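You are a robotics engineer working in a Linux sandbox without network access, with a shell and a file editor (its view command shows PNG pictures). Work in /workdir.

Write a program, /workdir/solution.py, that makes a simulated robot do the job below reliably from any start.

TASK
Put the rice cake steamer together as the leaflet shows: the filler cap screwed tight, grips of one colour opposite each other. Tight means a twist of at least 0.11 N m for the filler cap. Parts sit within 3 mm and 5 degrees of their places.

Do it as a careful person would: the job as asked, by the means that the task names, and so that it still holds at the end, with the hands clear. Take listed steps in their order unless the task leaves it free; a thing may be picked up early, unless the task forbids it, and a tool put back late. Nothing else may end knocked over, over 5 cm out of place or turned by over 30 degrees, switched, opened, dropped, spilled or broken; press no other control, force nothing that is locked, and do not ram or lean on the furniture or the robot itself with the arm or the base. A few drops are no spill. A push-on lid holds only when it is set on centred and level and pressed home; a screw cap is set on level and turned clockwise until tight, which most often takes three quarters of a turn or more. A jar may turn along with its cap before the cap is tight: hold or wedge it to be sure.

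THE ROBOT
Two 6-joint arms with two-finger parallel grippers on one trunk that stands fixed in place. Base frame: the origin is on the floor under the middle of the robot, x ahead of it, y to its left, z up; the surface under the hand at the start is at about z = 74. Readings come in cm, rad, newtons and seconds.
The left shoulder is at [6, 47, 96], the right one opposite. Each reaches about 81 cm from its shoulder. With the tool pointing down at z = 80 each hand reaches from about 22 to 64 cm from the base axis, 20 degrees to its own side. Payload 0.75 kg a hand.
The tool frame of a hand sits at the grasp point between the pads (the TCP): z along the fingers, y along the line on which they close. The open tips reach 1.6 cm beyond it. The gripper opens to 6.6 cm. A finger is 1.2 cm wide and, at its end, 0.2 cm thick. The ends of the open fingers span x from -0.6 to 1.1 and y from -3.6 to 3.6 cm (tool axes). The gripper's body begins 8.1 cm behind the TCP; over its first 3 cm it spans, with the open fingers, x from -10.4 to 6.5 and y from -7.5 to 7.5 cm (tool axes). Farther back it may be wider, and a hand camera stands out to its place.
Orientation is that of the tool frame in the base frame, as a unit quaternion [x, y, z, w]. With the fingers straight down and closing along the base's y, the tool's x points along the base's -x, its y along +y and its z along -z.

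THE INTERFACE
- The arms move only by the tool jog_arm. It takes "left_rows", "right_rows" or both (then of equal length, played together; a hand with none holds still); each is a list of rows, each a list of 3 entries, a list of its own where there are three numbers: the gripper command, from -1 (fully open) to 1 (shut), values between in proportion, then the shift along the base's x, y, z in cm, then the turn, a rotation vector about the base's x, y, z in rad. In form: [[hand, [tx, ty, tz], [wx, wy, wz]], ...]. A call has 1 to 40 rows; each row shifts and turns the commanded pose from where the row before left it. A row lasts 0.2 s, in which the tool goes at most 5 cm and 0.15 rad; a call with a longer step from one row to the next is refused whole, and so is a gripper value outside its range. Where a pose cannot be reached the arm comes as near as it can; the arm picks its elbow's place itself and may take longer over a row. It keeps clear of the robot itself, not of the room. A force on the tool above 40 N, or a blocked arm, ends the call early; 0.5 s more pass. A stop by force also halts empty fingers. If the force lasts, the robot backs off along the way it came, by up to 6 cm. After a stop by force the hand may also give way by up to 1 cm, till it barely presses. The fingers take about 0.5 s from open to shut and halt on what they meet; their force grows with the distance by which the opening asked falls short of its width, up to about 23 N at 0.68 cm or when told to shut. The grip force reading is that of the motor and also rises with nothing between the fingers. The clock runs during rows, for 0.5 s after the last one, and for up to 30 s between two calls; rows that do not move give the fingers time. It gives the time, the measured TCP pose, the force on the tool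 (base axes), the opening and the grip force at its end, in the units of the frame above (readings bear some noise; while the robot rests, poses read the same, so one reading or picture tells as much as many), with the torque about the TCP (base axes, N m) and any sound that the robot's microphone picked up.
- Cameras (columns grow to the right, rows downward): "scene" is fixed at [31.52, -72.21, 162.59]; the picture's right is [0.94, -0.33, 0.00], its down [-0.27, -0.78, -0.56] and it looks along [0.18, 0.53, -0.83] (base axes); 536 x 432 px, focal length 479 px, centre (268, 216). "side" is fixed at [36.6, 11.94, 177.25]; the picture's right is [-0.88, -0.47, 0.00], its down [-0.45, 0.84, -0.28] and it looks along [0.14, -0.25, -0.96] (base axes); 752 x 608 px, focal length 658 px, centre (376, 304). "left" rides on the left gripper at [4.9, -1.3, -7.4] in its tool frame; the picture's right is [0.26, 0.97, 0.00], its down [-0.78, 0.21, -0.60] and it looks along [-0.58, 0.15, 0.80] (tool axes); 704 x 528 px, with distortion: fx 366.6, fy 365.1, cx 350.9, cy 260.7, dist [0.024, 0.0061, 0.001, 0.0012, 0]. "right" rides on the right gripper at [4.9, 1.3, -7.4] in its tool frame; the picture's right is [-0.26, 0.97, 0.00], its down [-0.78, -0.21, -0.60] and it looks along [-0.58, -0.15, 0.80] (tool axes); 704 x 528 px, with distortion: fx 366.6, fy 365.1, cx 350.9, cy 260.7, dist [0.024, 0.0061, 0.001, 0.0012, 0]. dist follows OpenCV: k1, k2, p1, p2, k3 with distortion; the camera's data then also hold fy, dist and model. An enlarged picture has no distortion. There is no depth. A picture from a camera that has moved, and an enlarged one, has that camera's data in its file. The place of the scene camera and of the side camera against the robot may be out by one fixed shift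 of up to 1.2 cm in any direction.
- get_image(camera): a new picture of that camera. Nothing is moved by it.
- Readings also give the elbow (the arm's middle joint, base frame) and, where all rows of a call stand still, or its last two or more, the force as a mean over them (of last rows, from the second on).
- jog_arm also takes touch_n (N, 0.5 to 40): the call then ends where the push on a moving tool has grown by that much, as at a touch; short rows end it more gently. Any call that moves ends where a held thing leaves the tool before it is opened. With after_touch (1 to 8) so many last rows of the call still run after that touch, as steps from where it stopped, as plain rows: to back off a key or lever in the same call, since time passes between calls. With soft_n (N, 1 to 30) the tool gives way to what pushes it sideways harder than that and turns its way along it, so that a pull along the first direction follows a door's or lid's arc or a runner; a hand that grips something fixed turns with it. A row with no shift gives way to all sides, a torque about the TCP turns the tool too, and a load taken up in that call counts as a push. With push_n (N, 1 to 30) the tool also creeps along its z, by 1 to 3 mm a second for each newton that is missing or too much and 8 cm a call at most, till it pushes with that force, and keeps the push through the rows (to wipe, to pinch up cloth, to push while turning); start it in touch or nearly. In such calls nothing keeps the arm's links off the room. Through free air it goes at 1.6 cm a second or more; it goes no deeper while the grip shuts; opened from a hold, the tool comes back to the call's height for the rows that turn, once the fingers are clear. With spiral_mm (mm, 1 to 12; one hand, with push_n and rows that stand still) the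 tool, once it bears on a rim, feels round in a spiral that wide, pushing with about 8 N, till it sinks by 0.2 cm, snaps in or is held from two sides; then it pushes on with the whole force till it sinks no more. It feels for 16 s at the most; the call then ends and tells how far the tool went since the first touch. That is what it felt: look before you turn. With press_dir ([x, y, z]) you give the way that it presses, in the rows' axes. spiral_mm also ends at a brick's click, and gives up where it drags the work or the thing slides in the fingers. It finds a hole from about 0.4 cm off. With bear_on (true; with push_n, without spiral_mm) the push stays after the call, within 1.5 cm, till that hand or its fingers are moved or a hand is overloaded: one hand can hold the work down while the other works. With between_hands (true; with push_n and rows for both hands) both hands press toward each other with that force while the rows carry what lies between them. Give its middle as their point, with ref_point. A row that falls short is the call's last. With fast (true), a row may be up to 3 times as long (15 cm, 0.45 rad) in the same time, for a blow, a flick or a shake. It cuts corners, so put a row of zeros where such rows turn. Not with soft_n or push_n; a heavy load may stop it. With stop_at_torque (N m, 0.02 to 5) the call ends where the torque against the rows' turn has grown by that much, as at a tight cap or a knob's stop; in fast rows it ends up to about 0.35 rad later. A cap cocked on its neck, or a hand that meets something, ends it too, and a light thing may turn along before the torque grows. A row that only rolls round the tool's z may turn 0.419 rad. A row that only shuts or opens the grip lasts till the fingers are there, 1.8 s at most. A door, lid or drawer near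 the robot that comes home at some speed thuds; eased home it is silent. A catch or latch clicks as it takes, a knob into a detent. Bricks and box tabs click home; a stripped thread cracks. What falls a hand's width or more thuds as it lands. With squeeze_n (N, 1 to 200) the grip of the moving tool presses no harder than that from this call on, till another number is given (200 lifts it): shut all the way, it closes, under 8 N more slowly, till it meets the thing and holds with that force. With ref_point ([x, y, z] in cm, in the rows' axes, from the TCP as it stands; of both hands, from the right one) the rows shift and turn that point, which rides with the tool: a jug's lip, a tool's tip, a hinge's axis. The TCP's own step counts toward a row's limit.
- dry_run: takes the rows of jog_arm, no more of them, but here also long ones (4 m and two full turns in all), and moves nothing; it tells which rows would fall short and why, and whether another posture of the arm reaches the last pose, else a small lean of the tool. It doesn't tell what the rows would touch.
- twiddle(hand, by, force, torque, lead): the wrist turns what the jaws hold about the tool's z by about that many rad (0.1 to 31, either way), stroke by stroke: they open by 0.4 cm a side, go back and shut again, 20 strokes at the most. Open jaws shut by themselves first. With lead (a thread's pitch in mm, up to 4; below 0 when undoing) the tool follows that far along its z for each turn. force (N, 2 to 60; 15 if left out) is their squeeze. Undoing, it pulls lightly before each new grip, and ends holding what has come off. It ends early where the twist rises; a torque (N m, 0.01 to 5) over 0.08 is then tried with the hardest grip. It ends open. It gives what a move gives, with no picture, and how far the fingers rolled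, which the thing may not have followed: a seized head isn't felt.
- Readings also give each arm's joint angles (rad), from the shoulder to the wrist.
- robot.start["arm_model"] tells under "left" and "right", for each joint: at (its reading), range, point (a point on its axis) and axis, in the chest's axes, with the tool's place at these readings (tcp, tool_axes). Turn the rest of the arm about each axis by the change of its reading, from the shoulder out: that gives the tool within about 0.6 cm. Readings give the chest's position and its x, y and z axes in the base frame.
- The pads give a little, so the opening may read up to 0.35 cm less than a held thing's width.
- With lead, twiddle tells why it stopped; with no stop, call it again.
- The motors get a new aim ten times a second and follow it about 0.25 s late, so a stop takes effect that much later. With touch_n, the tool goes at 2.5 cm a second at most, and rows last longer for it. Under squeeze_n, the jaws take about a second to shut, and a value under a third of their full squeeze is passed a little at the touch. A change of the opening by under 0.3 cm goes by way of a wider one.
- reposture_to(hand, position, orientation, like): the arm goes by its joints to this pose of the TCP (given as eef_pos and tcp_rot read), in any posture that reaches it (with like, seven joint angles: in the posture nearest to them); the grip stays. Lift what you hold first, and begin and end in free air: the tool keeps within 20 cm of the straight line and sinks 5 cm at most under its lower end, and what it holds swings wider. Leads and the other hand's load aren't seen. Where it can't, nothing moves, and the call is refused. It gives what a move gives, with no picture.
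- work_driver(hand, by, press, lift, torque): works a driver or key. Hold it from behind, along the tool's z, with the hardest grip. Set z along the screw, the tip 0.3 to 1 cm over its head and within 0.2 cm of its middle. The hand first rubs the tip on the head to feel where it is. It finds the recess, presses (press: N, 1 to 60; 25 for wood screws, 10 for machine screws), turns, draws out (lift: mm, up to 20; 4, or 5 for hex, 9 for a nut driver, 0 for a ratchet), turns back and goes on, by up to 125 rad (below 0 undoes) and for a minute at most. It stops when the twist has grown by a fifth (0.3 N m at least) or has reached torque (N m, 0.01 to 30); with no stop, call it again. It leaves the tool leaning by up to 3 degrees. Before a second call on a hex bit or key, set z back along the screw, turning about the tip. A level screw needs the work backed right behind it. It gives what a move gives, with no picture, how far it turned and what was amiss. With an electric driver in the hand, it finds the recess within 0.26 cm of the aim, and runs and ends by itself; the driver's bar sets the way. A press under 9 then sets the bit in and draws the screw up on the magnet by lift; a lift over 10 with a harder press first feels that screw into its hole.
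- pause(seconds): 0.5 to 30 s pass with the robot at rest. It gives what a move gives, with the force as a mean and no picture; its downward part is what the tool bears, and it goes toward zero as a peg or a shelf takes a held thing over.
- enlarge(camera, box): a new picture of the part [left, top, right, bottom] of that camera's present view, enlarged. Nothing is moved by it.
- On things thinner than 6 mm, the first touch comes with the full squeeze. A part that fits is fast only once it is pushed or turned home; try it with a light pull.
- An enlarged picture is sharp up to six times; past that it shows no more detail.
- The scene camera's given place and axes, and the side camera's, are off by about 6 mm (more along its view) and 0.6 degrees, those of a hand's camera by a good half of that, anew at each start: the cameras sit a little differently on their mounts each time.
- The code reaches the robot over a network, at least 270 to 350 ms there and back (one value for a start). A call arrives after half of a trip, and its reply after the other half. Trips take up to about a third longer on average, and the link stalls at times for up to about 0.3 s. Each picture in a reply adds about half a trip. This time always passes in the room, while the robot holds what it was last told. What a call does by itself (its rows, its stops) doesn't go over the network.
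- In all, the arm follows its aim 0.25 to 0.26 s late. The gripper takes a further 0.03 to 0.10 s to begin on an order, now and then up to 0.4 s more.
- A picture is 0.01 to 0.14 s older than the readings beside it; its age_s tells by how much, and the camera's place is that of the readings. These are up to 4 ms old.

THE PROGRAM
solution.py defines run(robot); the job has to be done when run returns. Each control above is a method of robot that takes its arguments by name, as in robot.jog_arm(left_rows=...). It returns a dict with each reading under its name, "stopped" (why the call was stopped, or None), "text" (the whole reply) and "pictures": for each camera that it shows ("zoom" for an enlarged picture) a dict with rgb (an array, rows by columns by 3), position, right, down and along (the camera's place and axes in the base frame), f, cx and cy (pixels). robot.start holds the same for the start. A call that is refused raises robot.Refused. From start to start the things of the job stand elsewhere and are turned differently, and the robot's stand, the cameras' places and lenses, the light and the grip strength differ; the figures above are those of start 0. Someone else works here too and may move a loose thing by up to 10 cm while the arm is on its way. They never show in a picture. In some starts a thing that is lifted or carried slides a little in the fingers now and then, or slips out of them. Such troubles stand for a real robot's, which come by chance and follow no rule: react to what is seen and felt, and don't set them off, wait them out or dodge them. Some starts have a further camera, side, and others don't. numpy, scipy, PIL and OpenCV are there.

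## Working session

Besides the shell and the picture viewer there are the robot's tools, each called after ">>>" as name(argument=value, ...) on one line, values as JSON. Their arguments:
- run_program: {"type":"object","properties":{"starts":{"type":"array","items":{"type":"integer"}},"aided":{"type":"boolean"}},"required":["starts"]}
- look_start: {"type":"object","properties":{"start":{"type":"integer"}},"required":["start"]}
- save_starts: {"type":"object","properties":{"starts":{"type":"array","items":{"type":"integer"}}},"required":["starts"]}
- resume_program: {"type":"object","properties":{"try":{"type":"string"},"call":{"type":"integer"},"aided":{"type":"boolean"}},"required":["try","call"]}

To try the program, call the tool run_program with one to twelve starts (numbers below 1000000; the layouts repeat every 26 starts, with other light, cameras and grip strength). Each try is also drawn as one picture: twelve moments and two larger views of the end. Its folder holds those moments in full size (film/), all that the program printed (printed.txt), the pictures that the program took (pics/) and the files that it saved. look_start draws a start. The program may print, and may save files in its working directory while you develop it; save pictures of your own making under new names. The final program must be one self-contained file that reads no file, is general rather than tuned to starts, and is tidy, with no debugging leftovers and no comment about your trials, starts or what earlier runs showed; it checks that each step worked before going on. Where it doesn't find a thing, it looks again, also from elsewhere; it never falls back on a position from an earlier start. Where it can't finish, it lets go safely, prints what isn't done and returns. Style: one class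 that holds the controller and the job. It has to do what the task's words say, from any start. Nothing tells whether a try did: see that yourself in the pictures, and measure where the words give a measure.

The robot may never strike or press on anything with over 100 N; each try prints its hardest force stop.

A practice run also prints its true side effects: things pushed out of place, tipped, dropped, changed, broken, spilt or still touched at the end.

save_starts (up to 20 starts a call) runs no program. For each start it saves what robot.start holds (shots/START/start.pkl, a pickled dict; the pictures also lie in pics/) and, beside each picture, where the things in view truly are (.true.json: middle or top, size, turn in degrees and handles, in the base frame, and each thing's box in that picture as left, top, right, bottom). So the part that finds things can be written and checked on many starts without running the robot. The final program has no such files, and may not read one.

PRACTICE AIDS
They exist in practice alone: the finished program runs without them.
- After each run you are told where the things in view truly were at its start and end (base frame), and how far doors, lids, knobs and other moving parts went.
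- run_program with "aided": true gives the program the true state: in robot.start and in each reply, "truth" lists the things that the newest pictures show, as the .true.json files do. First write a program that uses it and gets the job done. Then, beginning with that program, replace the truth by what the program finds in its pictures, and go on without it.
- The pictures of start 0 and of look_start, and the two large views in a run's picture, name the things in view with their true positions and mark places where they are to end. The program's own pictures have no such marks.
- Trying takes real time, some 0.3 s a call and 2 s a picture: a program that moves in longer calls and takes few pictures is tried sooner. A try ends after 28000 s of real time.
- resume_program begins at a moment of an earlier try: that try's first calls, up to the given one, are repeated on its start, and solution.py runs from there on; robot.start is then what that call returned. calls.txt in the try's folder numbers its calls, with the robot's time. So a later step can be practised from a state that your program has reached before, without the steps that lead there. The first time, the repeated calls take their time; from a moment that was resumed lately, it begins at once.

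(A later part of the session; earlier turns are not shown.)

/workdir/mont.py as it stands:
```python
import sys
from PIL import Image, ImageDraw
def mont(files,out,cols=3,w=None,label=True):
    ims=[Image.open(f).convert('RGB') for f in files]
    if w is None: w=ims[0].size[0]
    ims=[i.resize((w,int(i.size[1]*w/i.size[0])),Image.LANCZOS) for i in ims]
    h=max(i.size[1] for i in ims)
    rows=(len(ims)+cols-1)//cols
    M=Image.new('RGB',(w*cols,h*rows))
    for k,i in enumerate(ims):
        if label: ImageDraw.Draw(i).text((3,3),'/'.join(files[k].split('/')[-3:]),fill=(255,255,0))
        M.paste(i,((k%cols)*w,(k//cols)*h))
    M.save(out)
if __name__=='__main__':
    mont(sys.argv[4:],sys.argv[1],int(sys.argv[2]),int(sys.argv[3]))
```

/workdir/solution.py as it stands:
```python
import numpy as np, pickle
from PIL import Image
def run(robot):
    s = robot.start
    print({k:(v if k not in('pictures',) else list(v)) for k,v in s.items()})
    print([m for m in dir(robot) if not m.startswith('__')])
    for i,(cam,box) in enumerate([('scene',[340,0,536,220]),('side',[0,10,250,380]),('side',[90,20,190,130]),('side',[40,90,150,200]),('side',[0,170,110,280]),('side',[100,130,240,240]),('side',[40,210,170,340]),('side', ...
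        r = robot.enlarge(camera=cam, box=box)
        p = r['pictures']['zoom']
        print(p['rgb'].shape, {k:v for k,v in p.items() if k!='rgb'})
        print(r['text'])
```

View /workdir/runs/001_start0/pics/001_zoom.png

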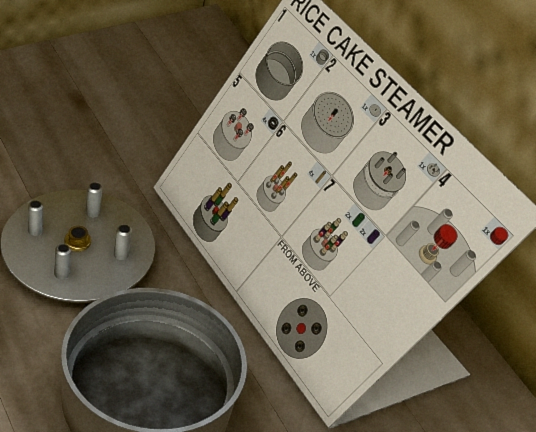

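View /workdir/tmp/a.png

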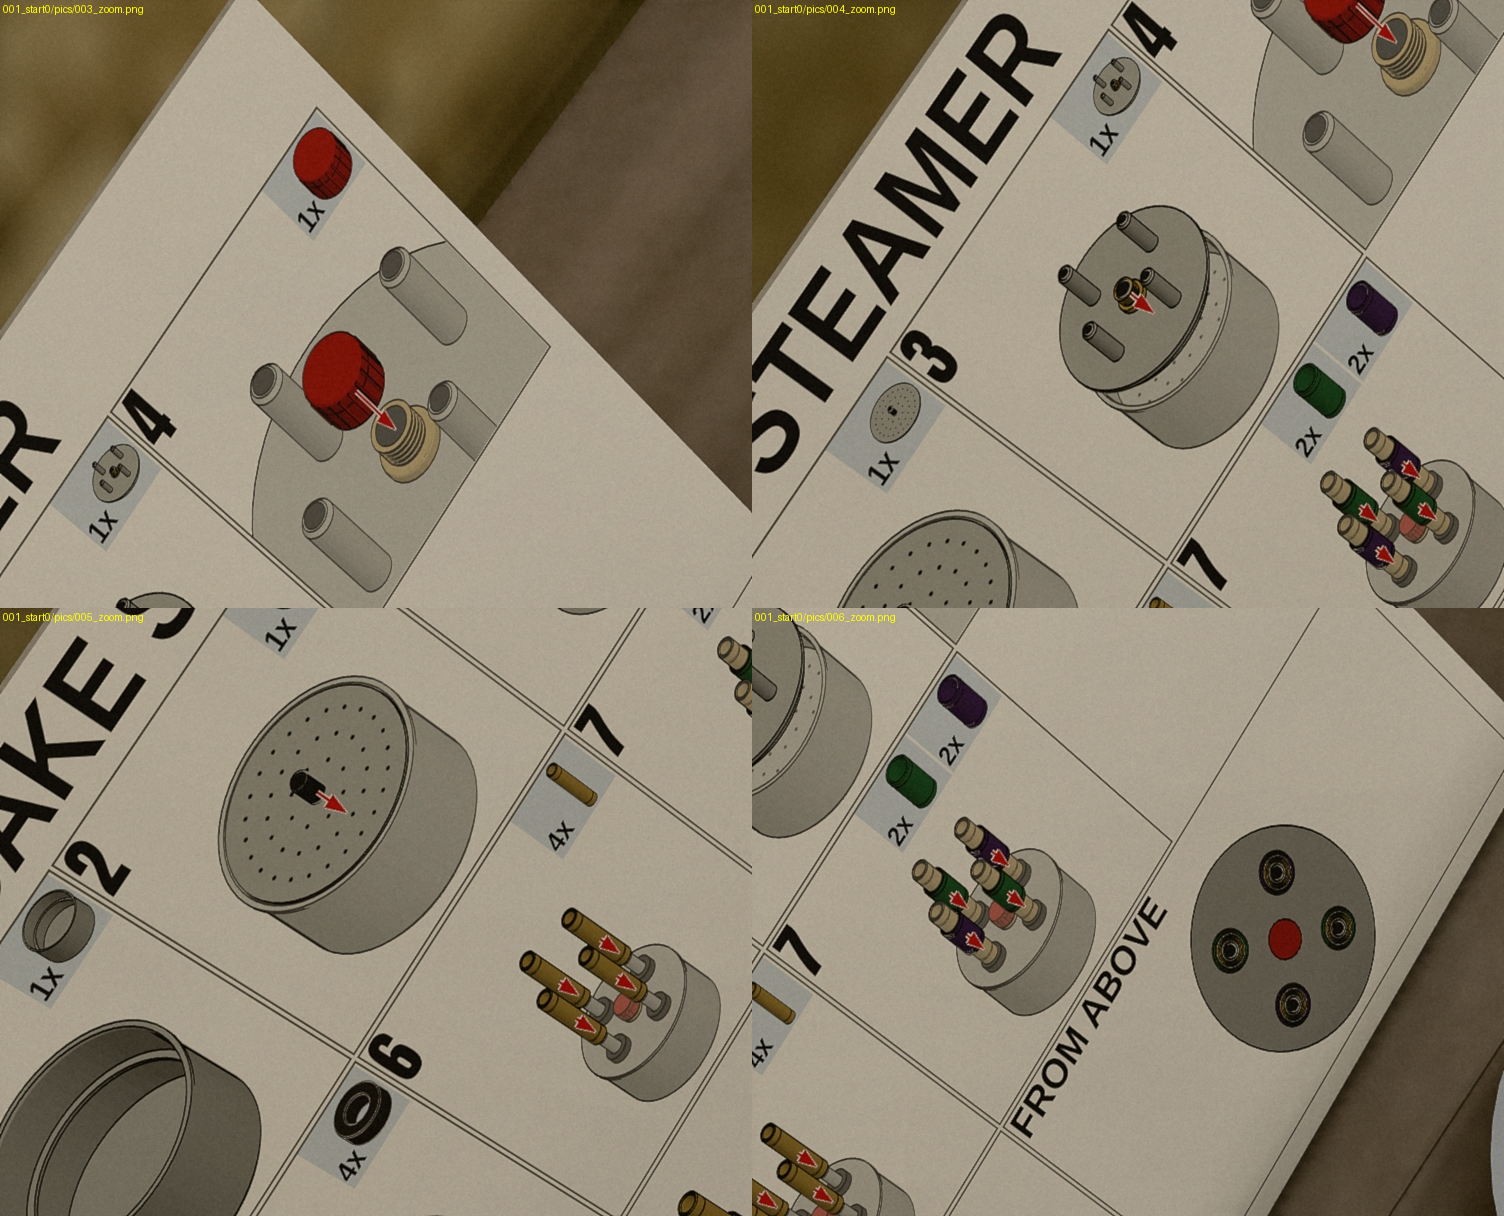

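View /workdir/tmp/b.png

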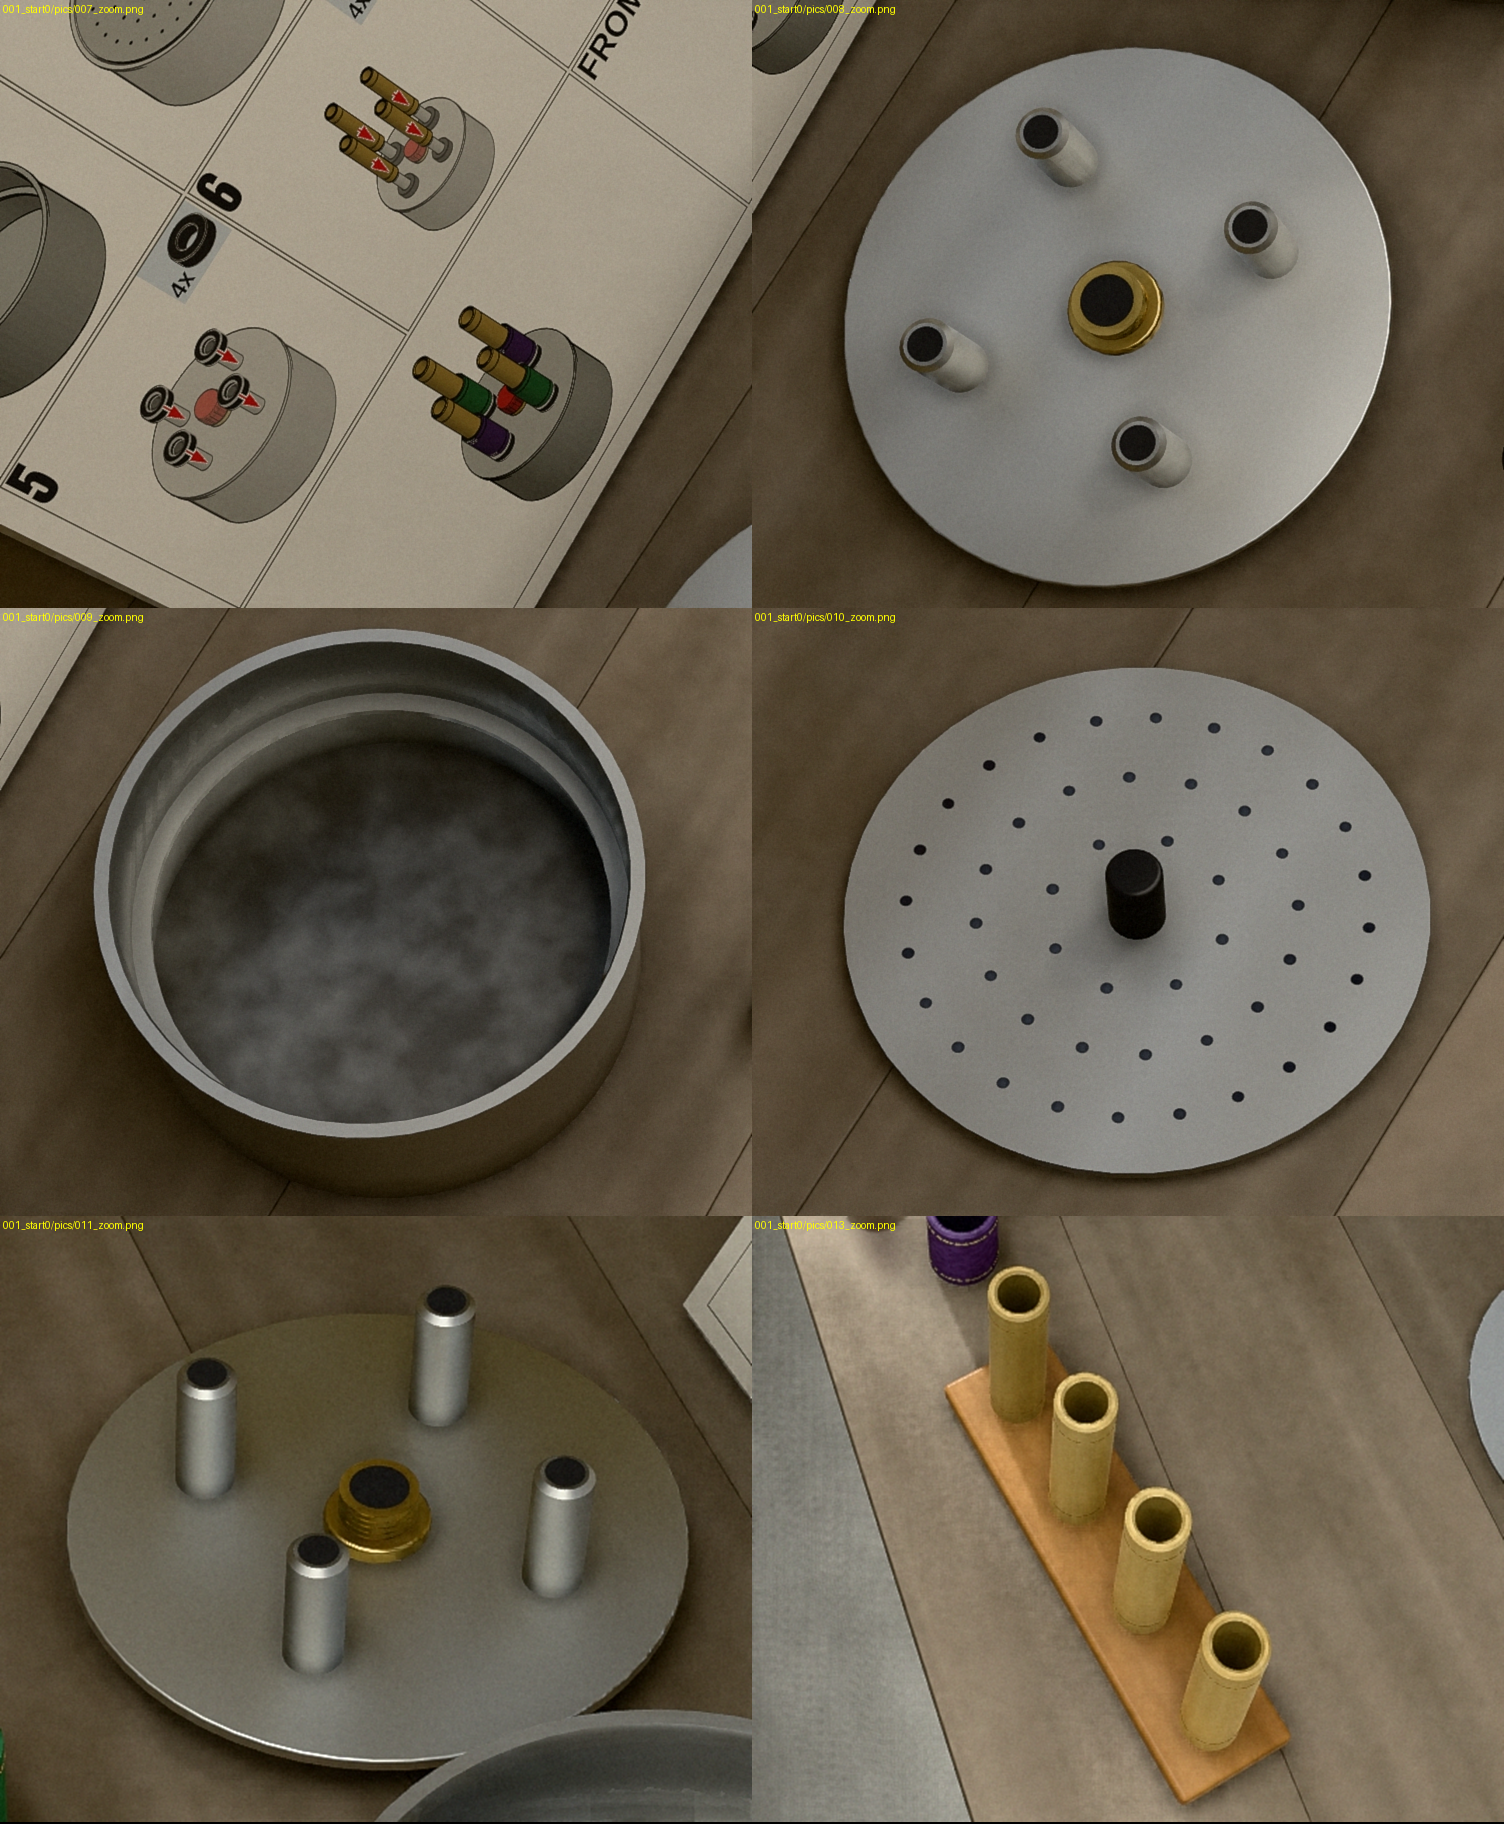

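```bash
cd /workdir; python3 mont.py tmp/a.png 3 536 $(for i in 1 2 3 4 5 6 7 8 9 10 11 12; do echo shots/$i/pics/000_scene.png; done); python3 - <<'EOF'
import pickle,json,glob,numpy as np
for i in range(13):
    s=pickle.load(open(f'shots/{i}/start.pkl','rb'))
    print(i, list(s['pictures']), s['left_eef_pos'], s['right_eef_pos'], s['chest position'])
    T={}
    for f in glob.glob(f'shots/{i}/pics/*.true.json'):
        for t in json.load(open(f))['things']:
            T[(t['name'],tuple(t['centre']))]=t
    by={}
    for (n,c),t in sorted(T.items()):
        by.setdefault(n,[]).append(t)
    for n,ts in by.items():
        print('   ',n,ts[0]['size'],ts[0]['foot_top_z'],[(t['centre'][0],t['centre'][1]) for t in ts], ts[0]['yaw'])
    p=s['pictures']['scene']; print('   scene',p['position'],p['along'],p['f'],p['rgb'].shape)
EOF
```

```text
0 ['scene', 'right', 'left', 'side'] [35.01, 5.36, 97.35] [34.98, -22.95, 107.65] [0.01, -0.0, 96.01]
    bamboo tube [2.8, 2.8, 12.0] [75.2, 87.2] [(44.5, -37.6), (45.5, -43.5), (46.5, -49.4), (47.5, -55.3)] -80.0
    filler cap [3.5, 3.5, 1.9] [74.0, 75.9] [(43.6, -13.8)] 135.0
    rubber seal [3.8, 3.8, 1.2] [74.0, 75.2] [(41.0, -22.0), (43.5, -1.0), (44.0, 9.9), (50.8, -24.0)] -89.0
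    splash guard [18.2, 18.2, 2.6] [74.0, 76.6] [(75.0, -48.0)] 144.0
    steamer lid [19.6, 19.6, 5.8] [74.0, 79.8] [(67.1, 6.5)] 4.0
    steamer pot [19.4, 19.4, 8.5] [74.0, 82.5] [(65.7, -18.4)] 173.0
    woven grip [3.7, 3.7, 5.5] [74.0, 79.5] [(42.2, 21.7), (44.6, -28.4), (50.4, -1.0), (55.2, 22.4)] -77.0
   scene [ 31.52 -72.21 162.59] [ 0.1834  0.5273 -0.8297] 479.1 (432, 536, 3)
1 ['scene', 'right', 'left', 'side'] [34.84, 6.05, 97.32] [35.99, -21.35, 104.2] [0.02, 0.01, 95.99]
    bamboo tube [2.8, 2.8, 12.0] [75.2, 87.2] [(44.2, -55.4), (44.4, -49.5), (44.7, -43.5), (44.9, -37.5)] -92.0
    filler cap [3.5, 3.5, 1.9] [74.0, 75.9] [(44.2, -27.4)] 95.0
    rubber seal [3.8, 3.8, 1.2] [74.0, 75.2] [(40.6, -6.1), (43.9, -16.4), (46.5, 1.6), (48.9, 12.7)] 130.0
    splash guard [18.2, 18.2, 2.6] [74.0, 76.6] [(65.3, -52.3)] -170.0
    steamer lid [19.6, 19.6, 5.8] [74.0, 79.8] [(65.8, 7.8)] -102.0
    steamer pot [19.4, 19.4, 8.5] [74.0, 82.5] [(59.8, -20.3)] 86.0
    woven grip [3.7, 3.7, 5.5] [74.0, 79.5] [(43.2, 11.8), (48.0, 35.1), (48.4, -5.6), (61.4, 32.0)] -90.0
   scene [ 30.24 -81.2  157.77] [ 0.197   0.5753 -0.7939] 479.1 (432, 536, 3)
2 ['scene', 'right', 'left', 'side'] [34.89, 5.52, 97.19] [37.32, -25.37, 100.91] [-0.0, 0.0, 96.01]
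    bamboo tube [2.8, 2.8, 12.0] [75.2, 87.2] [(42.6, -37.7), (43.6, -43.7), (44.5, -49.6), (45.4, -55.5)] -81.0
    filler cap [3.5, 3.5, 1.9] [74.0, 75.9] [(32.8, -34.4)] -14.0
    rubber seal [3.8, 3.8, 1.2] [74.0, 75.2] [(37.0, -18.1), (37.2, 17.9), (42.7, -10.2), (58.2, -27.8)] -145.0
    splash guard [18.2, 18.2, 2.6] [74.0, 76.6] [(71.3, -43.0)] -82.0
    steamer lid [19.6, 19.6, 5.8] [74.0, 79.8] [(58.1, 16.8)] 85.0
    steamer pot [19.4, 19.4, 8.5] [74.0, 82.5] [(59.1, -7.9)] -106.0
    woven grip [3.7, 3.7, 5.5] [74.0, 79.5] [(35.5, 8.4), (38.3, -0.1), (46.6, 34.2), (52.6, 47.2)] -65.0
   scene [ 93.39 -45.08 170.14] [-0.4003  0.2897 -0.8694] 488.5 (432, 536, 3)
3 ['scene', 'right', 'left', 'side'] [27.77, 8.52, 106.33] [30.86, -17.37, 106.66] [0.01, 0.01, 96.01]
    bamboo tube [2.8, 2.8, 12.0] [75.2, 87.2] [(37.3, -46.5), (37.8, -40.5), (38.4, -34.5), (38.9, -28.5)] -95.0
    filler cap [3.5, 3.5, 1.9] [74.0, 75.9] [(39.8, -3.2)] -36.0
    rubber seal [3.8, 3.8, 1.2] [74.0, 75.2] [(34.3, -17.8), (44.7, 27.4), (47.1, -18.4), (65.7, -19.2)] 74.0
    splash guard [18.2, 18.2, 2.6] [74.0, 76.6] [(54.9, -33.3)] 5.0
    steamer lid [19.6, 19.6, 5.8] [74.0, 79.8] [(65.4, 39.4)] 76.0
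    steamer pot [19.4, 19.4, 8.5] [74.0, 82.5] [(58.1, -1.0)] 115.0
    woven grip [3.7, 3.7, 5.5] [74.0, 79.5] [(34.9, 3.9), (37.8, 11.9), (45.5, 20.8), (48.7, 47.4)] 154.0
   scene [ 94.74  46.85 172.73] [-0.3534 -0.3715 -0.8585] 371.4 (432, 536, 3)
4 ['scene', 'right', 'left', 'side'] [35.51, 22.13, 101.21] [35.06, -5.15, 101.84] [0.01, -0.0, 96.01]
    bamboo tube [2.8, 2.8, 12.0] [75.2, 87.2] [(42.3, -18.1), (42.4, -30.1), (42.4, -24.1), (42.5, -36.1)] -89.0
    filler cap [3.5, 3.5, 1.9] [74.0, 75.9] [(52.6, -21.2)] -128.0
    rubber seal [3.8, 3.8, 1.2] [74.0, 75.2] [(41.9, -8.6), (42.1, -0.6), (45.5, 29.7), (47.1, 42.1)] -22.0
    splash guard [18.2, 18.2, 2.6] [74.0, 76.6] [(69.4, -19.8)] 2.0
    steamer lid [19.6, 19.6, 5.8] [74.0, 79.8] [(65.3, 46.0)] -21.0
    steamer pot [19.4, 19.4, 8.5] [74.0, 82.5] [(63.2, 7.7)] 149.0
    woven grip [3.7, 3.7, 5.5] [74.0, 79.5] [(40.0, 18.4), (48.6, 51.1), (54.1, 28.9), (68.3, 27.3)] 87.0
   scene [ 32.68  73.06 169.21] [ 0.1827 -0.5255 -0.831 ] 513.6 (432, 536, 3)
5 ['scene', 'right', 'left', 'side'] [28.75, 3.49, 105.24] [37.83, -34.88, 103.61] [-0.02, -0.01, 96.01]
    bamboo tube [2.8, 2.8, 12.0] [75.2, 87.2] [(40.1, -48.2), (40.5, -42.3), (41.0, -36.3), (41.4, -30.3)] -94.0
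    filler cap [3.5, 3.5, 1.9] [74.0, 75.9] [(33.8, -21.9)] 143.0
    rubber seal [3.8, 3.8, 1.2] [74.0, 75.2] [(33.3, 6.5), (33.7, -15.2), (41.3, -9.8), (65.4, -30.5)] -142.0
    splash guard [18.2, 18.2, 2.6] [74.0, 76.6] [(59.1, -47.6)] -50.0
    steamer lid [19.6, 19.6, 5.8] [74.0, 79.8] [(60.7, 16.0)] -169.0
    steamer pot [19.4, 19.4, 8.5] [74.0, 82.5] [(57.6, -8.6)] -92.0
    woven grip [3.7, 3.7, 5.5] [74.0, 79.5] [(40.8, 4.5), (41.2, 23.7), (49.1, 41.2), (51.5, 34.0)] -58.0
   scene [ 13.78 -57.76 172.52] [ 0.2704  0.4157 -0.8684] 470.3 (432, 536, 3)
6 ['scene', 'right', 'left', 'side'] [32.73, 13.5, 100.21] [32.18, -14.82, 105.17] [0.01, 0.0, 96.0]
    bamboo tube [2.8, 2.8, 12.0] [75.2, 87.2] [(36.4, -24.4), (37.3, -30.4), (38.1, -36.3), (39.0, -42.3)] -82.0
    filler cap [3.5, 3.5, 1.9] [74.0, 75.9] [(34.3, -4.9)] 6.0
    rubber seal [3.8, 3.8, 1.2] [74.0, 75.2] [(39.2, -11.9), (41.0, 2.1), (41.3, -5.5), (41.9, 45.4)] 89.0
    splash guard [18.2, 18.2, 2.6] [74.0, 76.6] [(58.2, -30.2)] 138.0
    steamer lid [19.6, 19.6, 5.8] [74.0, 79.8] [(61.5, 23.1)] 4.0
    steamer pot [19.4, 19.4, 8.5] [74.0, 82.5] [(57.9, -1.8)] 102.0
    woven grip [3.7, 3.7, 5.5] [74.0, 79.5] [(39.6, 20.2), (46.7, 17.6), (49.7, 46.2), (59.8, 40.3)] 43.0
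   scene [ 96.5  -37.37 162.89] [-0.5168  0.3495 -0.7815] 440.0 (432, 536, 3)
7 ['scene', 'right', 'left', 'side'] [35.01, 5.35, 102.9] [35.31, -22.43, 106.35] [-0.0, 0.02, 96.0]
    bamboo tube [2.8, 2.8, 12.0] [75.2, 87.2] [(45.9, -41.7), (46.1, -47.7), (46.2, -53.7), (46.4, -59.7)] -89.0
    filler cap [3.5, 3.5, 1.9] [74.0, 75.9] [(39.8, 5.2)] -28.0
    rubber seal [3.8, 3.8, 1.2] [74.0, 75.2] [(40.7, -25.3), (40.9, -11.6), (41.1, -2.8), (43.6, 11.4)] -86.0
    splash guard [18.2, 18.2, 2.6] [74.0, 76.6] [(67.7, -49.4)] -21.0
    steamer lid [19.6, 19.6, 5.8] [74.0, 79.8] [(70.4, 24.6)] 49.0
    steamer pot [19.4, 19.4, 8.5] [74.0, 82.5] [(56.5, -17.8)] 172.0
    woven grip [3.7, 3.7, 5.5] [74.0, 79.5] [(45.5, 19.3), (50.5, 0.2), (51.5, 38.5), (63.4, 1.5)] 67.0
   scene [ 63.97 -97.68 147.66] [-0.1358  0.7191 -0.6815] 504.0 (432, 536, 3)
8 ['scene', 'right', 'left', 'side'] [34.64, 23.43, 106.83] [28.69, -4.18, 106.19] [-0.0, 0.0, 95.98]
    bamboo tube [2.8, 2.8, 12.0] [75.2, 87.2] [(46.5, -5.3), (47.3, -11.2), (48.1, -17.2), (48.9, -23.1)] -82.0
    filler cap [3.5, 3.5, 1.9] [74.0, 75.9] [(45.0, 5.5)] 47.0
    rubber seal [3.8, 3.8, 1.2] [74.0, 75.2] [(37.9, 21.9), (38.0, -5.1), (38.5, -18.5), (64.5, 28.8)] -49.0
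    splash guard [18.2, 18.2, 2.6] [74.0, 76.6] [(69.1, -10.2)] -100.0
    steamer lid [19.6, 19.6, 5.8] [74.0, 79.8] [(70.2, 47.2)] 146.0
    steamer pot [19.4, 19.4, 8.5] [74.0, 82.5] [(67.3, 13.6)] -96.0
    woven grip [3.7, 3.7, 5.5] [74.0, 79.5] [(44.1, 29.6), (45.7, 51.0), (51.9, 18.4), (52.0, 30.7)] 21.0
   scene [ 33.45 -59.71 153.93] [ 0.2559  0.6454 -0.7197] 521.0 (432, 536, 3)
9 ['scene', 'right', 'left', 'side'] [37.93, 17.64, 100.45] [37.18, -19.25, 102.52] [-0.01, -0.0, 95.99]
    bamboo tube [2.8, 2.8, 12.0] [75.2, 87.2] [(41.2, -45.2), (41.9, -39.2), (42.6, -33.3), (43.3, -27.3)] -97.0
    filler cap [3.5, 3.5, 1.9] [74.0, 75.9] [(43.2, -14.3)] -24.0
    rubber seal [3.8, 3.8, 1.2] [74.0, 75.2] [(34.5, 18.8), (36.9, 11.9), (37.2, -7.2), (44.7, 0.7)] -1.0
    splash guard [18.2, 18.2, 2.6] [74.0, 76.6] [(60.2, -31.5)] 77.0
    steamer lid [19.6, 19.6, 5.8] [74.0, 79.8] [(61.2, 27.4)] -91.0
    steamer pot [19.4, 19.4, 8.5] [74.0, 82.5] [(60.5, -3.5)] 78.0
    woven grip [3.7, 3.7, 5.5] [74.0, 79.5] [(43.8, 16.9), (44.3, 49.1), (46.3, 33.8), (56.8, 41.9)] 29.0
   scene [  7.24 -75.84 189.16] [ 0.2657  0.5175 -0.8134] 593.5 (432, 536, 3)
10 ['scene', 'right', 'left', 'side'] [28.9, 2.38, 105.62] [33.88, -24.5, 106.83] [-0.01, 0.0, 95.98]
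    bamboo tube [2.8, 2.8, 12.0] [75.2, 87.2] [(36.7, -52.4), (38.4, -46.6), (40.2, -40.9), (41.9, -35.2)] -107.0
    filler cap [3.5, 3.5, 1.9] [74.0, 75.9] [(33.9, -1.8)] -74.0
    rubber seal [3.8, 3.8, 1.2] [74.0, 75.2] [(34.8, -20.6), (42.0, -18.1), (42.1, -25.1), (42.4, -7.2)] -103.0
    splash guard [18.2, 18.2, 2.6] [74.0, 76.6] [(58.8, -40.1)] 174.0
    steamer lid [19.6, 19.6, 5.8] [74.0, 79.8] [(56.4, 8.2)] -91.0
    steamer pot [19.4, 19.4, 8.5] [74.0, 82.5] [(56.7, -14.4)] -87.0
    woven grip [3.7, 3.7, 5.5] [74.0, 79.5] [(36.4, 18.2), (38.9, 6.3), (46.9, 25.7), (48.7, 32.1)] -36.0
   scene [ 67.71 -68.55 157.27] [-0.2205  0.5597 -0.7988] 476.5 (432, 536, 3)
11 ['scene', 'right', 'left', 'side'] [35.12, 4.32, 97.28] [39.19, -27.99, 103.51] [-0.01, -0.0, 95.99]
    bamboo tube [2.8, 2.8, 12.0] [75.2, 87.2] [(49.2, -34.6), (49.5, -40.6), (49.8, -46.6), (50.1, -52.6)] -87.0
    filler cap [3.5, 3.5, 1.9] [74.0, 75.9] [(49.3, -27.3)] -96.0
    rubber seal [3.8, 3.8, 1.2] [74.0, 75.2] [(44.6, -4.4), (46.7, 4.1), (47.0, -19.1), (60.3, -25.5)] 78.0
    splash guard [18.2, 18.2, 2.6] [74.0, 76.6] [(69.4, -41.5)] -62.0
    steamer lid [19.6, 19.6, 5.8] [74.0, 79.8] [(67.0, 18.9)] -130.0
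    steamer pot [19.4, 19.4, 8.5] [74.0, 82.5] [(63.3, -8.3)] 75.0
    woven grip [3.7, 3.7, 5.5] [74.0, 79.5] [(45.9, 14.3), (46.2, 22.2), (46.8, 28.9), (52.8, 38.7)] 56.0
   scene [ 26.72  47.89 164.03] [ 0.2586 -0.4721 -0.8427] 484.6 (432, 536, 3)
12 ['scene', 'right', 'left', 'side'] [35.36, 0.86, 97.23] [36.1, -32.11, 99.85] [0.01, -0.0, 96.0]
    bamboo tube [2.8, 2.8, 12.0] [75.2, 87.2] [(43.4, -56.9), (43.9, -50.9), (44.3, -44.9), (44.7, -38.9)] -94.0
    filler cap [3.5, 3.5, 1.9] [74.0, 75.9] [(72.6, -32.4)] 173.0
    rubber seal [3.8, 3.8, 1.2] [74.0, 75.2] [(43.9, -32.3), (47.6, 17.1), (50.8, -32.1), (63.0, -30.6)] 103.0
    splash guard [18.2, 18.2, 2.6] [74.0, 76.6] [(64.6, -57.2)] -160.0
    steamer lid [19.6, 19.6, 5.8] [74.0, 79.8] [(65.1, 12.1)] -3.0
    steamer pot [19.4, 19.4, 8.5] [74.0, 82.5] [(63.1, -13.3)] -8.0
    woven grip [3.7, 3.7, 5.5] [74.0, 79.5] [(38.7, 13.7), (47.4, 4.1), (47.5, -15.3), (52.3, 25.8)] 137.0
   scene [ 30.62  34.79 166.95] [ 0.1863 -0.4466 -0.8751] 504.6 (432, 536, 3)
```

View /workdir/tmp/a.png

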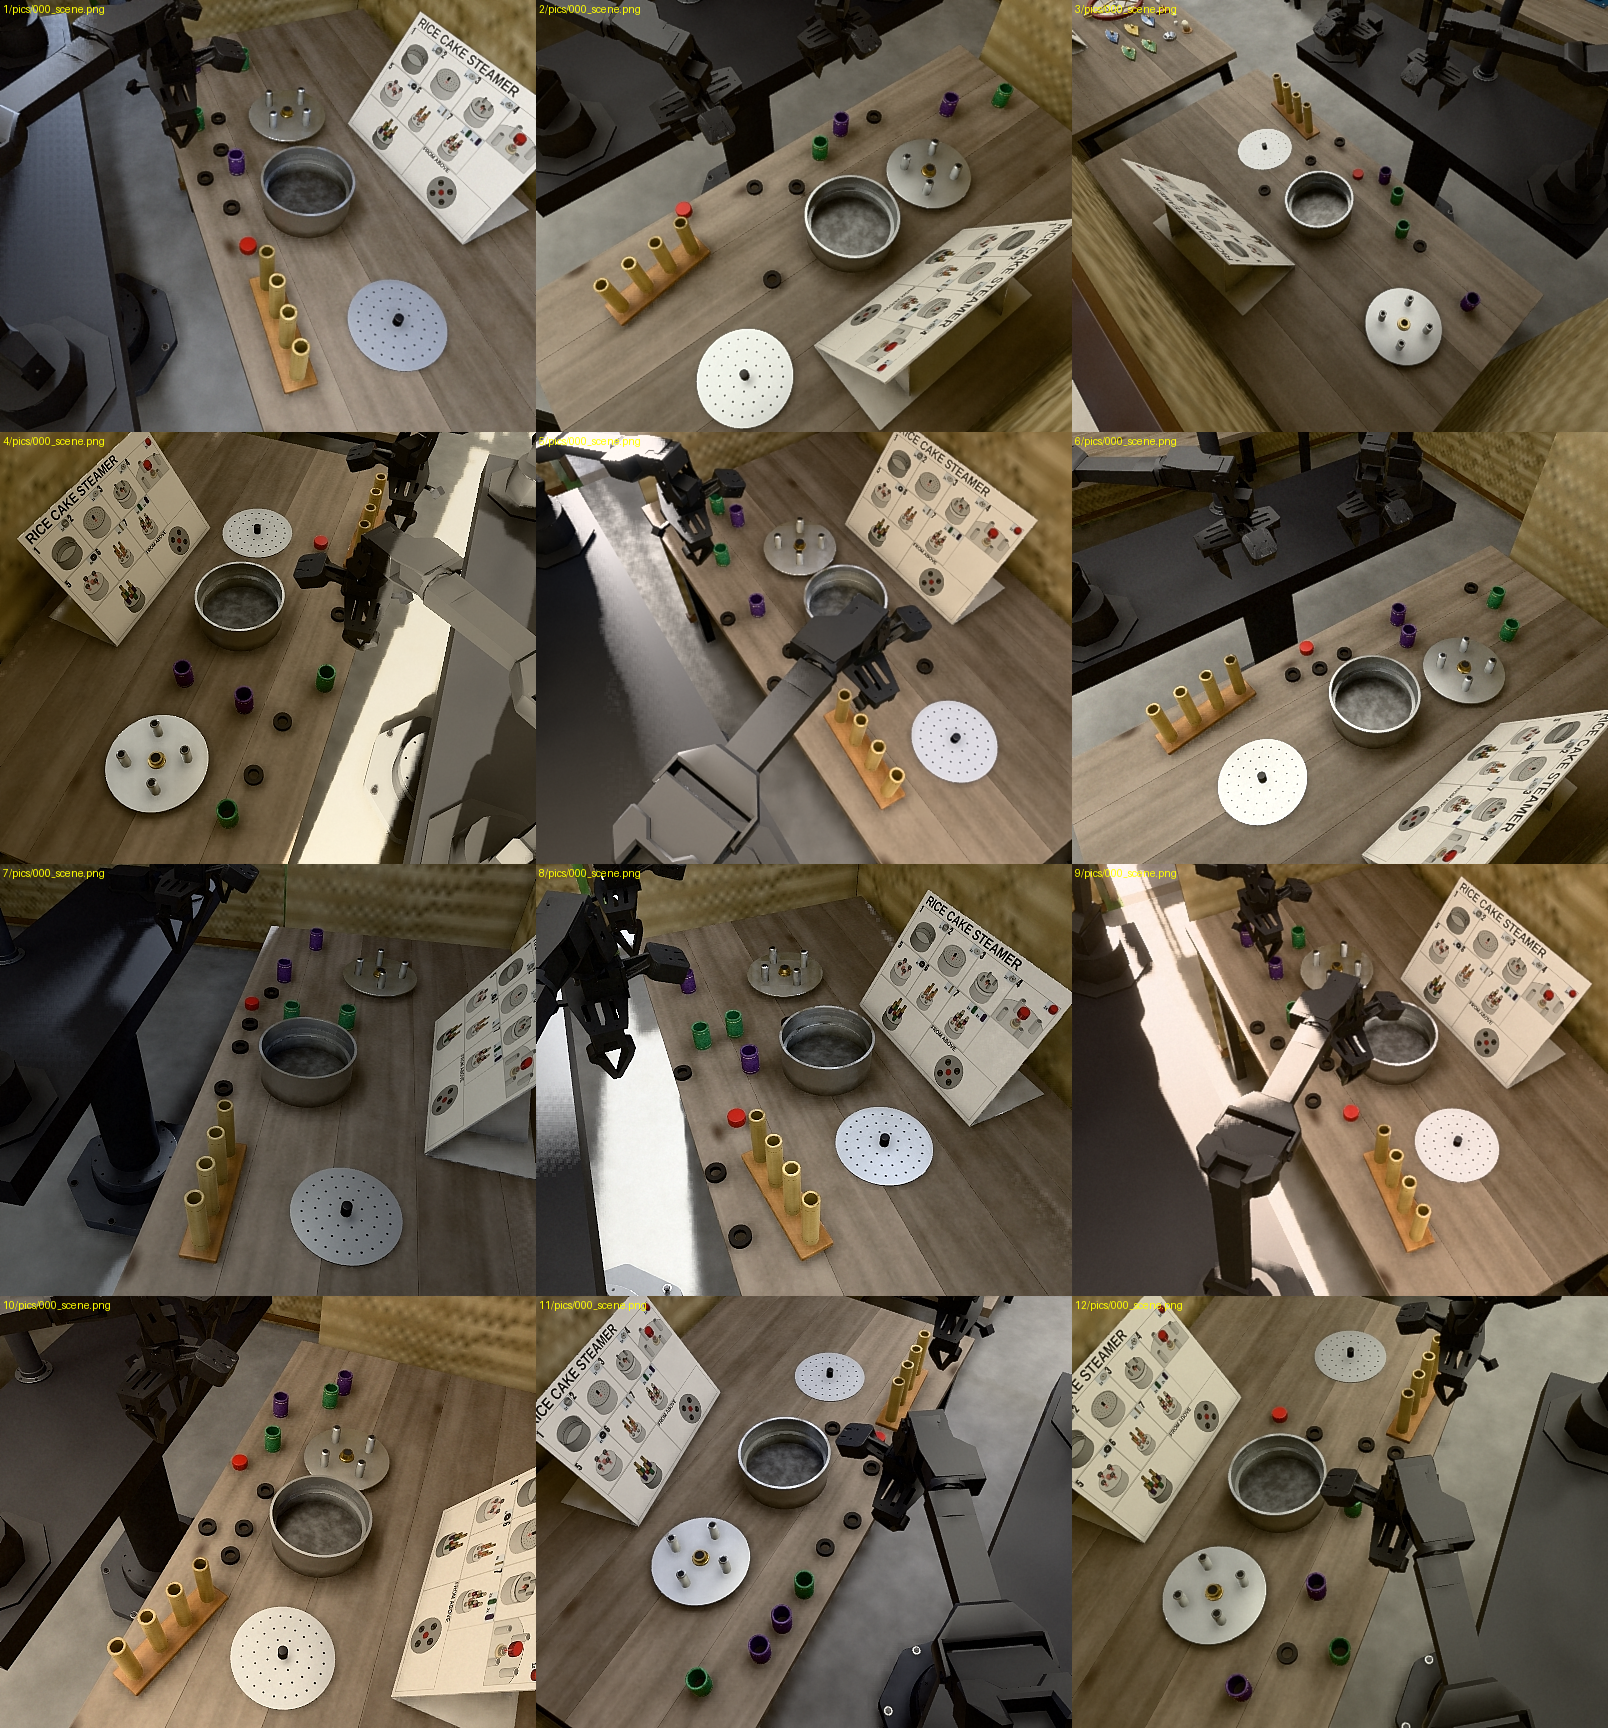

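```bash
cd /workdir; cat > base0.py <<'EOF'
import numpy as np, pickle, time
from scipy.spatial.transform import Rotation as Rot
np.set_printoptions(precision=2, suppress=True, linewidth=200)
SH={'left':np.array([6,47,96.]),'right':np.array([6,-47,96.])}
def orient(az,tilt=0.,roll=0.):
    R0=np.array([[-1,0,0],[0,1,0],[0,0,-1.]])
    return Rot.from_euler('z',az).as_matrix()@Rot.from_euler('y',-tilt).as_matrix()@R0@Rot.from_euler('z',roll).as_matrix()
class B:
    def __init__(s,robot):
        s.r=robot; s.last=robot.start; s.log=[]
        s.cmd={h:(np.array(s.last[h+'_eef_pos']),Rot.from_quat(s.last[h+'_tcp_rot']).as_matrix()) for h in SH}
        s.g={h:-1. for h in SH}
    def pose(s,h): return np.array(s.last[h+'_eef_pos']),Rot.from_quat(s.last[h+'_tcp_rot']).as_matrix()
    def rec(s,tag,r):
        s.log.append((tag,r)); 
        if 'time_s' in r and 'left_eef_pos' in r: s.last=r
        return r
    def move(s,h,p,R=None,step=3.,hold=1,verbose=True,**kw):
        p0,R0=s.cmd[h]; p=np.array(p,float); R=R0 if R is None else R
        w=Rot.from_matrix(R@R0.T).as_rotvec(); d=p-p0
        n=int(max(1,np.ceil(np.linalg.norm(d)/step),np.ceil(np.linalg.norm(w)/.12)))
        rows=[[s.g[h],list(d/n),list(w/n)]]*n+[[s.g[h],[0,0,0],[0,0,0]]]*hold
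        t=time.time()
        r=s.rec(('move',h,p,R),s.r.jog_arm(**{h+'_rows':rows},**kw))
        s.cmd[h]=(p,R)
        pp,RR=s.pose(h)
        if verbose: print('move',h,p,'err',pp-p,'rot',np.degrees(Rot.from_matrix(RR@R.T).as_rotvec()),'F',r[h+'_contact_force'],'T',r[h+'_torque'],'open',r[h+'_opening'],r['stopped'],list(r['pictures']),'t',r['time_s'],'%.1f'%(time.time()-t))
        return r
    def grip(s,h,g,**kw):
        s.g[h]=g
        r=s.rec(('grip',h,g),s.r.jog_arm(**{h+'_rows':[[g,[0,0,0],[0,0,0]]]},**kw))
        print('grip',h,g,r[h+'_opening'],r[h+'_gripper_force'],r['stopped'])
        return r
    def pic(s,cam):
        t=time.time(); r=s.r.get_image(camera=cam); r['_state']={k:v for k,v in s.last.items() if k not in('pictures','truth','arm_model')}
        s.log.append((('pic',cam),r)); return r
    def az(s,h,p): return np.arctan2(p[1]-SH[h][1],p[0]-SH[h][0])
    def save(s): pickle.dump([('start',s.r.start)]+s.log,open('log.pkl','wb'))
    def things(s,name,r=None): return [t for t in (r or s.r.start)['truth'] if t['name']==name]
EOF
cat > e1.py <<'EOF'
def run(robot):
    b=B(robot); h='right'
    try:
        r=b.move(h,[45,-25,105],orient(b.az(h,[45,-25])))
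        print(r['text']); print(r.keys())
        r=b.pic(h); print(r['text'], r.keys())
        print(robot.dry_run(right_rows=[[-1,[30,0,0],[0,0,0]]])['text'])
        for p in ([50,-22,98],[55,-22,92],[44,-27.4,85],[44,-27.4,80]):
            b.move(h,p,orient(b.az(h,p))); b.pic(h)
        p=np.array([44,-27.4,80.])
        for d in [[.1,0,0]]*6+[[-.1,0,0]]*6+[[0,.1,0]]*6+[[0,-.1,0]]*6+[[0,0,.2]]*6+[[0,0,-.2]]*6:
            p=p+d; b.move(h,p,hold=0)
        b.move(h,[44,-27.4,95]); b.move(h,[44.9,-37.5,92]); b.pic(h)
        b.grip(h,1); b.pic(h); b.pic('scene'); b.pic('side')
    finally: b.save()
EOF
cat base0.py e1.py > solution.py
```

```text
(no output)
```

>>> run_program(starts=[1], aided=true)

```text
start 1: the program ran to its end; ended at 58 s after 54 calls; force stops 0; side effects: none; picture: runs/003_start1/film.png
truly, at the start (base frame, cm): steamer pot middle [59.8, -20.3, 78.2], turned 86.0 degrees; splash guard middle [65.3, -52.3, 75.3], turned -170.0 degrees; steamer lid middle [65.8, 7.8, 76.9], turned -102.0 degrees; rubber seal middle [46.5, 1.6, 74.6], turned -143.0 degrees; bamboo tube middle [44.9, -37.5, 81.2], turned -92.0 degrees; woven grip middle [48.4, -5.6, 76.7], turned -150.0 degrees; rubber seal middle [48.9, 12.7, 74.6], turned -169.0 degrees; bamboo tube middle [44.7, -43.5, 81.2], turned -92.0 degrees; woven grip middle [61.4, 32.0, 76.7], turned 86.0 degrees; rubber seal middle [43.9, -16.4, 74.6], turned 146.0 degrees; bamboo tube middle [44.4, -49.5, 81.2], turned -92.0 degrees; woven grip middle [48.0, 35.1, 76.7], turned 115.0 degrees; rubber seal middle [40.6, -6.1, 74.6], turned 130.0 degrees; bamboo tube middle [44.2, -55.4, 81.2], turned -92.0 degrees; woven grip middle [43.2, 11.8, 76.7], turned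 -90.0 degrees; filler cap middle [44.2, -27.4, 74.9], turned 95.0 degrees
truly, at the end (base frame, cm): steamer pot middle [62.6, -13.7, 78.2], turned 86.0 degrees; splash guard middle [65.3, -52.3, 75.3], turned -170.0 degrees; steamer lid middle [65.8, 7.8, 76.9], turned -102.0 degrees; rubber seal middle [46.5, 1.6, 74.6], turned -143.0 degrees; bamboo tube middle [44.9, -37.5, 81.2], turned -92.0 degrees; woven grip middle [48.4, -5.6, 76.7], turned -150.0 degrees; rubber seal middle [48.9, 12.7, 74.6], turned -169.0 degrees; bamboo tube middle [44.7, -43.5, 81.2], turned -92.0 degrees; woven grip middle [61.4, 32.0, 76.7], turned 86.0 degrees; rubber seal middle [43.9, -16.4, 74.6], turned 146.0 degrees; bamboo tube middle [44.4, -49.5, 81.2], turned -92.0 degrees; woven grip middle [48.0, 35.1, 76.7], turned 115.0 degrees; rubber seal middle [40.6, -6.1, 74.6], turned 130.0 degrees; bamboo tube middle [44.2, -55.4, 81.2], turned -92.0 degrees; woven grip middle [43.2, 11.8, 76.7], turned -90.0 degrees; filler cap middle [44.2, -27.4, 74.9], turned 95.0 degrees
.34  0.55 -0.1 ] F [0.7, 0.6, 0.1] T [-0.05, -0.01, -0.02] open 6.59 None [] t 35.2 1.0
move right [ 44.  -27.3  80. ] err [-0.36 -0.07  0.  ] rot [ 0.34  0.55 -0.1 ] F [2.8, 1.2, 0.6] T [-0.07, 0.07, 0.03] open 6.59 None [] t 36.2 0.8
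move right [ 44.  -27.4  80. ] err [-0.35 -0.02 -0.02] rot [ 0.34  0.55 -0.1 ] F [3.5, 2.7, 0.7] T [-0.07, 0.16, -0.01] open 6.59 None [] t 37.3 0.8
move right [ 44.  -27.4  80.2] err [-0.32 -0.07 -0.25] rot [ 0.34  0.55 -0.1 ] F [2.0, 1.8, -0.5] T [0.06, -0.12, -0.04] open 6.59 None [] t 38.3 1.0
move right [ 44.  -27.4  80.4] err [-0.38 -0.11 -0.44] rot [ 0.31  0.66 -0.1 ] F [3.0, 2.4, -1.7] T [0.07, -0.12, 0.03] open 6.59 None [] t 39.4 1.5
move right [ 44.  -27.4  80.6] err [-0.47 -0.21 -0.65] rot [ 0.12  0.97 -0.1 ] F [2.7, 2.4, -2.3] T [0.1, -0.16, -0.02] open 6.59 None [] t 40.5 1.0
move right [ 44.  -27.4  80.8] err [-0.56 -0.26 -0.84] rot [ 0.04  1.31 -0.1 ] F [1.7, 1.0, -2.5] T [0.06, -0.19, -0.02] open 6.59 None [] t 41.5 0.8
move right [ 44.  -27.4  81. ] err [-0.68 -0.32 -1.02] rot [-0.16  1.61 -0.1 ] F [1.0, 0.1, -3.0] T [0.09, -0.13, -0.01] open 6.59 None [] t 42.6 0.8
move right [ 44.  -27.4  81.2] err [-0.74 -0.34 -1.12] rot [-0.21  1.84 -0.1 ] F [2.1, 1.5, -4.1] T [0.06, -0.13, 0.02] open 6.59 None [] t 43.6 1.0
move right [ 44.  -27.4  81. ] err [-0.73 -0.34 -0.89] rot [-0.18  1.72 -0.1 ] F [2.5, 2.4, -2.4] T [-0.05, 0.07, 0.02] open 6.59 None [] t 44.6 1.6
move right [ 44.  -27.4  80.8] err [-0.64 -0.31 -0.65] rot [-0.13  1.5  -0.1 ] F [2.8, 1.1, -2.5] T [-0.09, 0.14, -0.02] open 6.59 None [] t 45.7 1.0
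move right [ 44.  -27.4  80.6] err [-0.56 -0.27 -0.46] rot [ 0.04  1.31 -0.1 ] F [2.4, 1.8, -0.7] T [-0.07, 0.19, 0.0] open 6.59 None [] t 46.8 1.0
move right [ 44.  -27.4  80.4] err [-0.39 -0.2  -0.24] rot [ 0.28  0.78 -0.21] F [4.5, 2.2, -0.2] T [-0.06, 0.14, -0.01] open 6.59 None [] t 47.9 1.0
move right [ 44.  -27.4  80.2] err [-0.34 -0.17 -0.04] rot [ 0.31  0.67 -0.21] F [2.1, 2.3, 0.6] T [-0.1, 0.15, 0.01] open 6.59 None [] t 48.9 0.9
move right [ 44.  -27.4  80. ] err [-0.31 -0.16  0.15] rot [ 0.45  0.58 -0.21] F [1.1, 0.6, 2.2] T [-0.07, 0.19, 0.02] open 6.59 None [] t 50.0 1.7
move right [ 44.  -27.4  95. ] err [-0.3  -0.07 -1.3 ] rot [-0.26  2.06  0.01] F [0.0, -0.5, -4.5] T [0.1, -0.14, -0.05] open 6.59 None [] t 52.0 1.9
move right [ 44.9 -37.5  92. ] err [-0.18 -0.02 -0.82] rot [ 0.32  1.61 -0.1 ] F [8.6, 2.5, -0.2] T [-0.08, 0.14, 0.01] open 6.59 None [] t 53.9 1.3
grip right 1 0.0 24.9 None
```

```bash
cd /workdir; cat runs/002*/printed.txt; ls runs/002* runs/002*/pics | head -60
```

```text
cat: 'runs/002*/printed.txt': No such file or directory
ls: cannot access 'runs/002*': No such file or directory
ls: cannot access 'runs/002*/pics': No such file or directory
```

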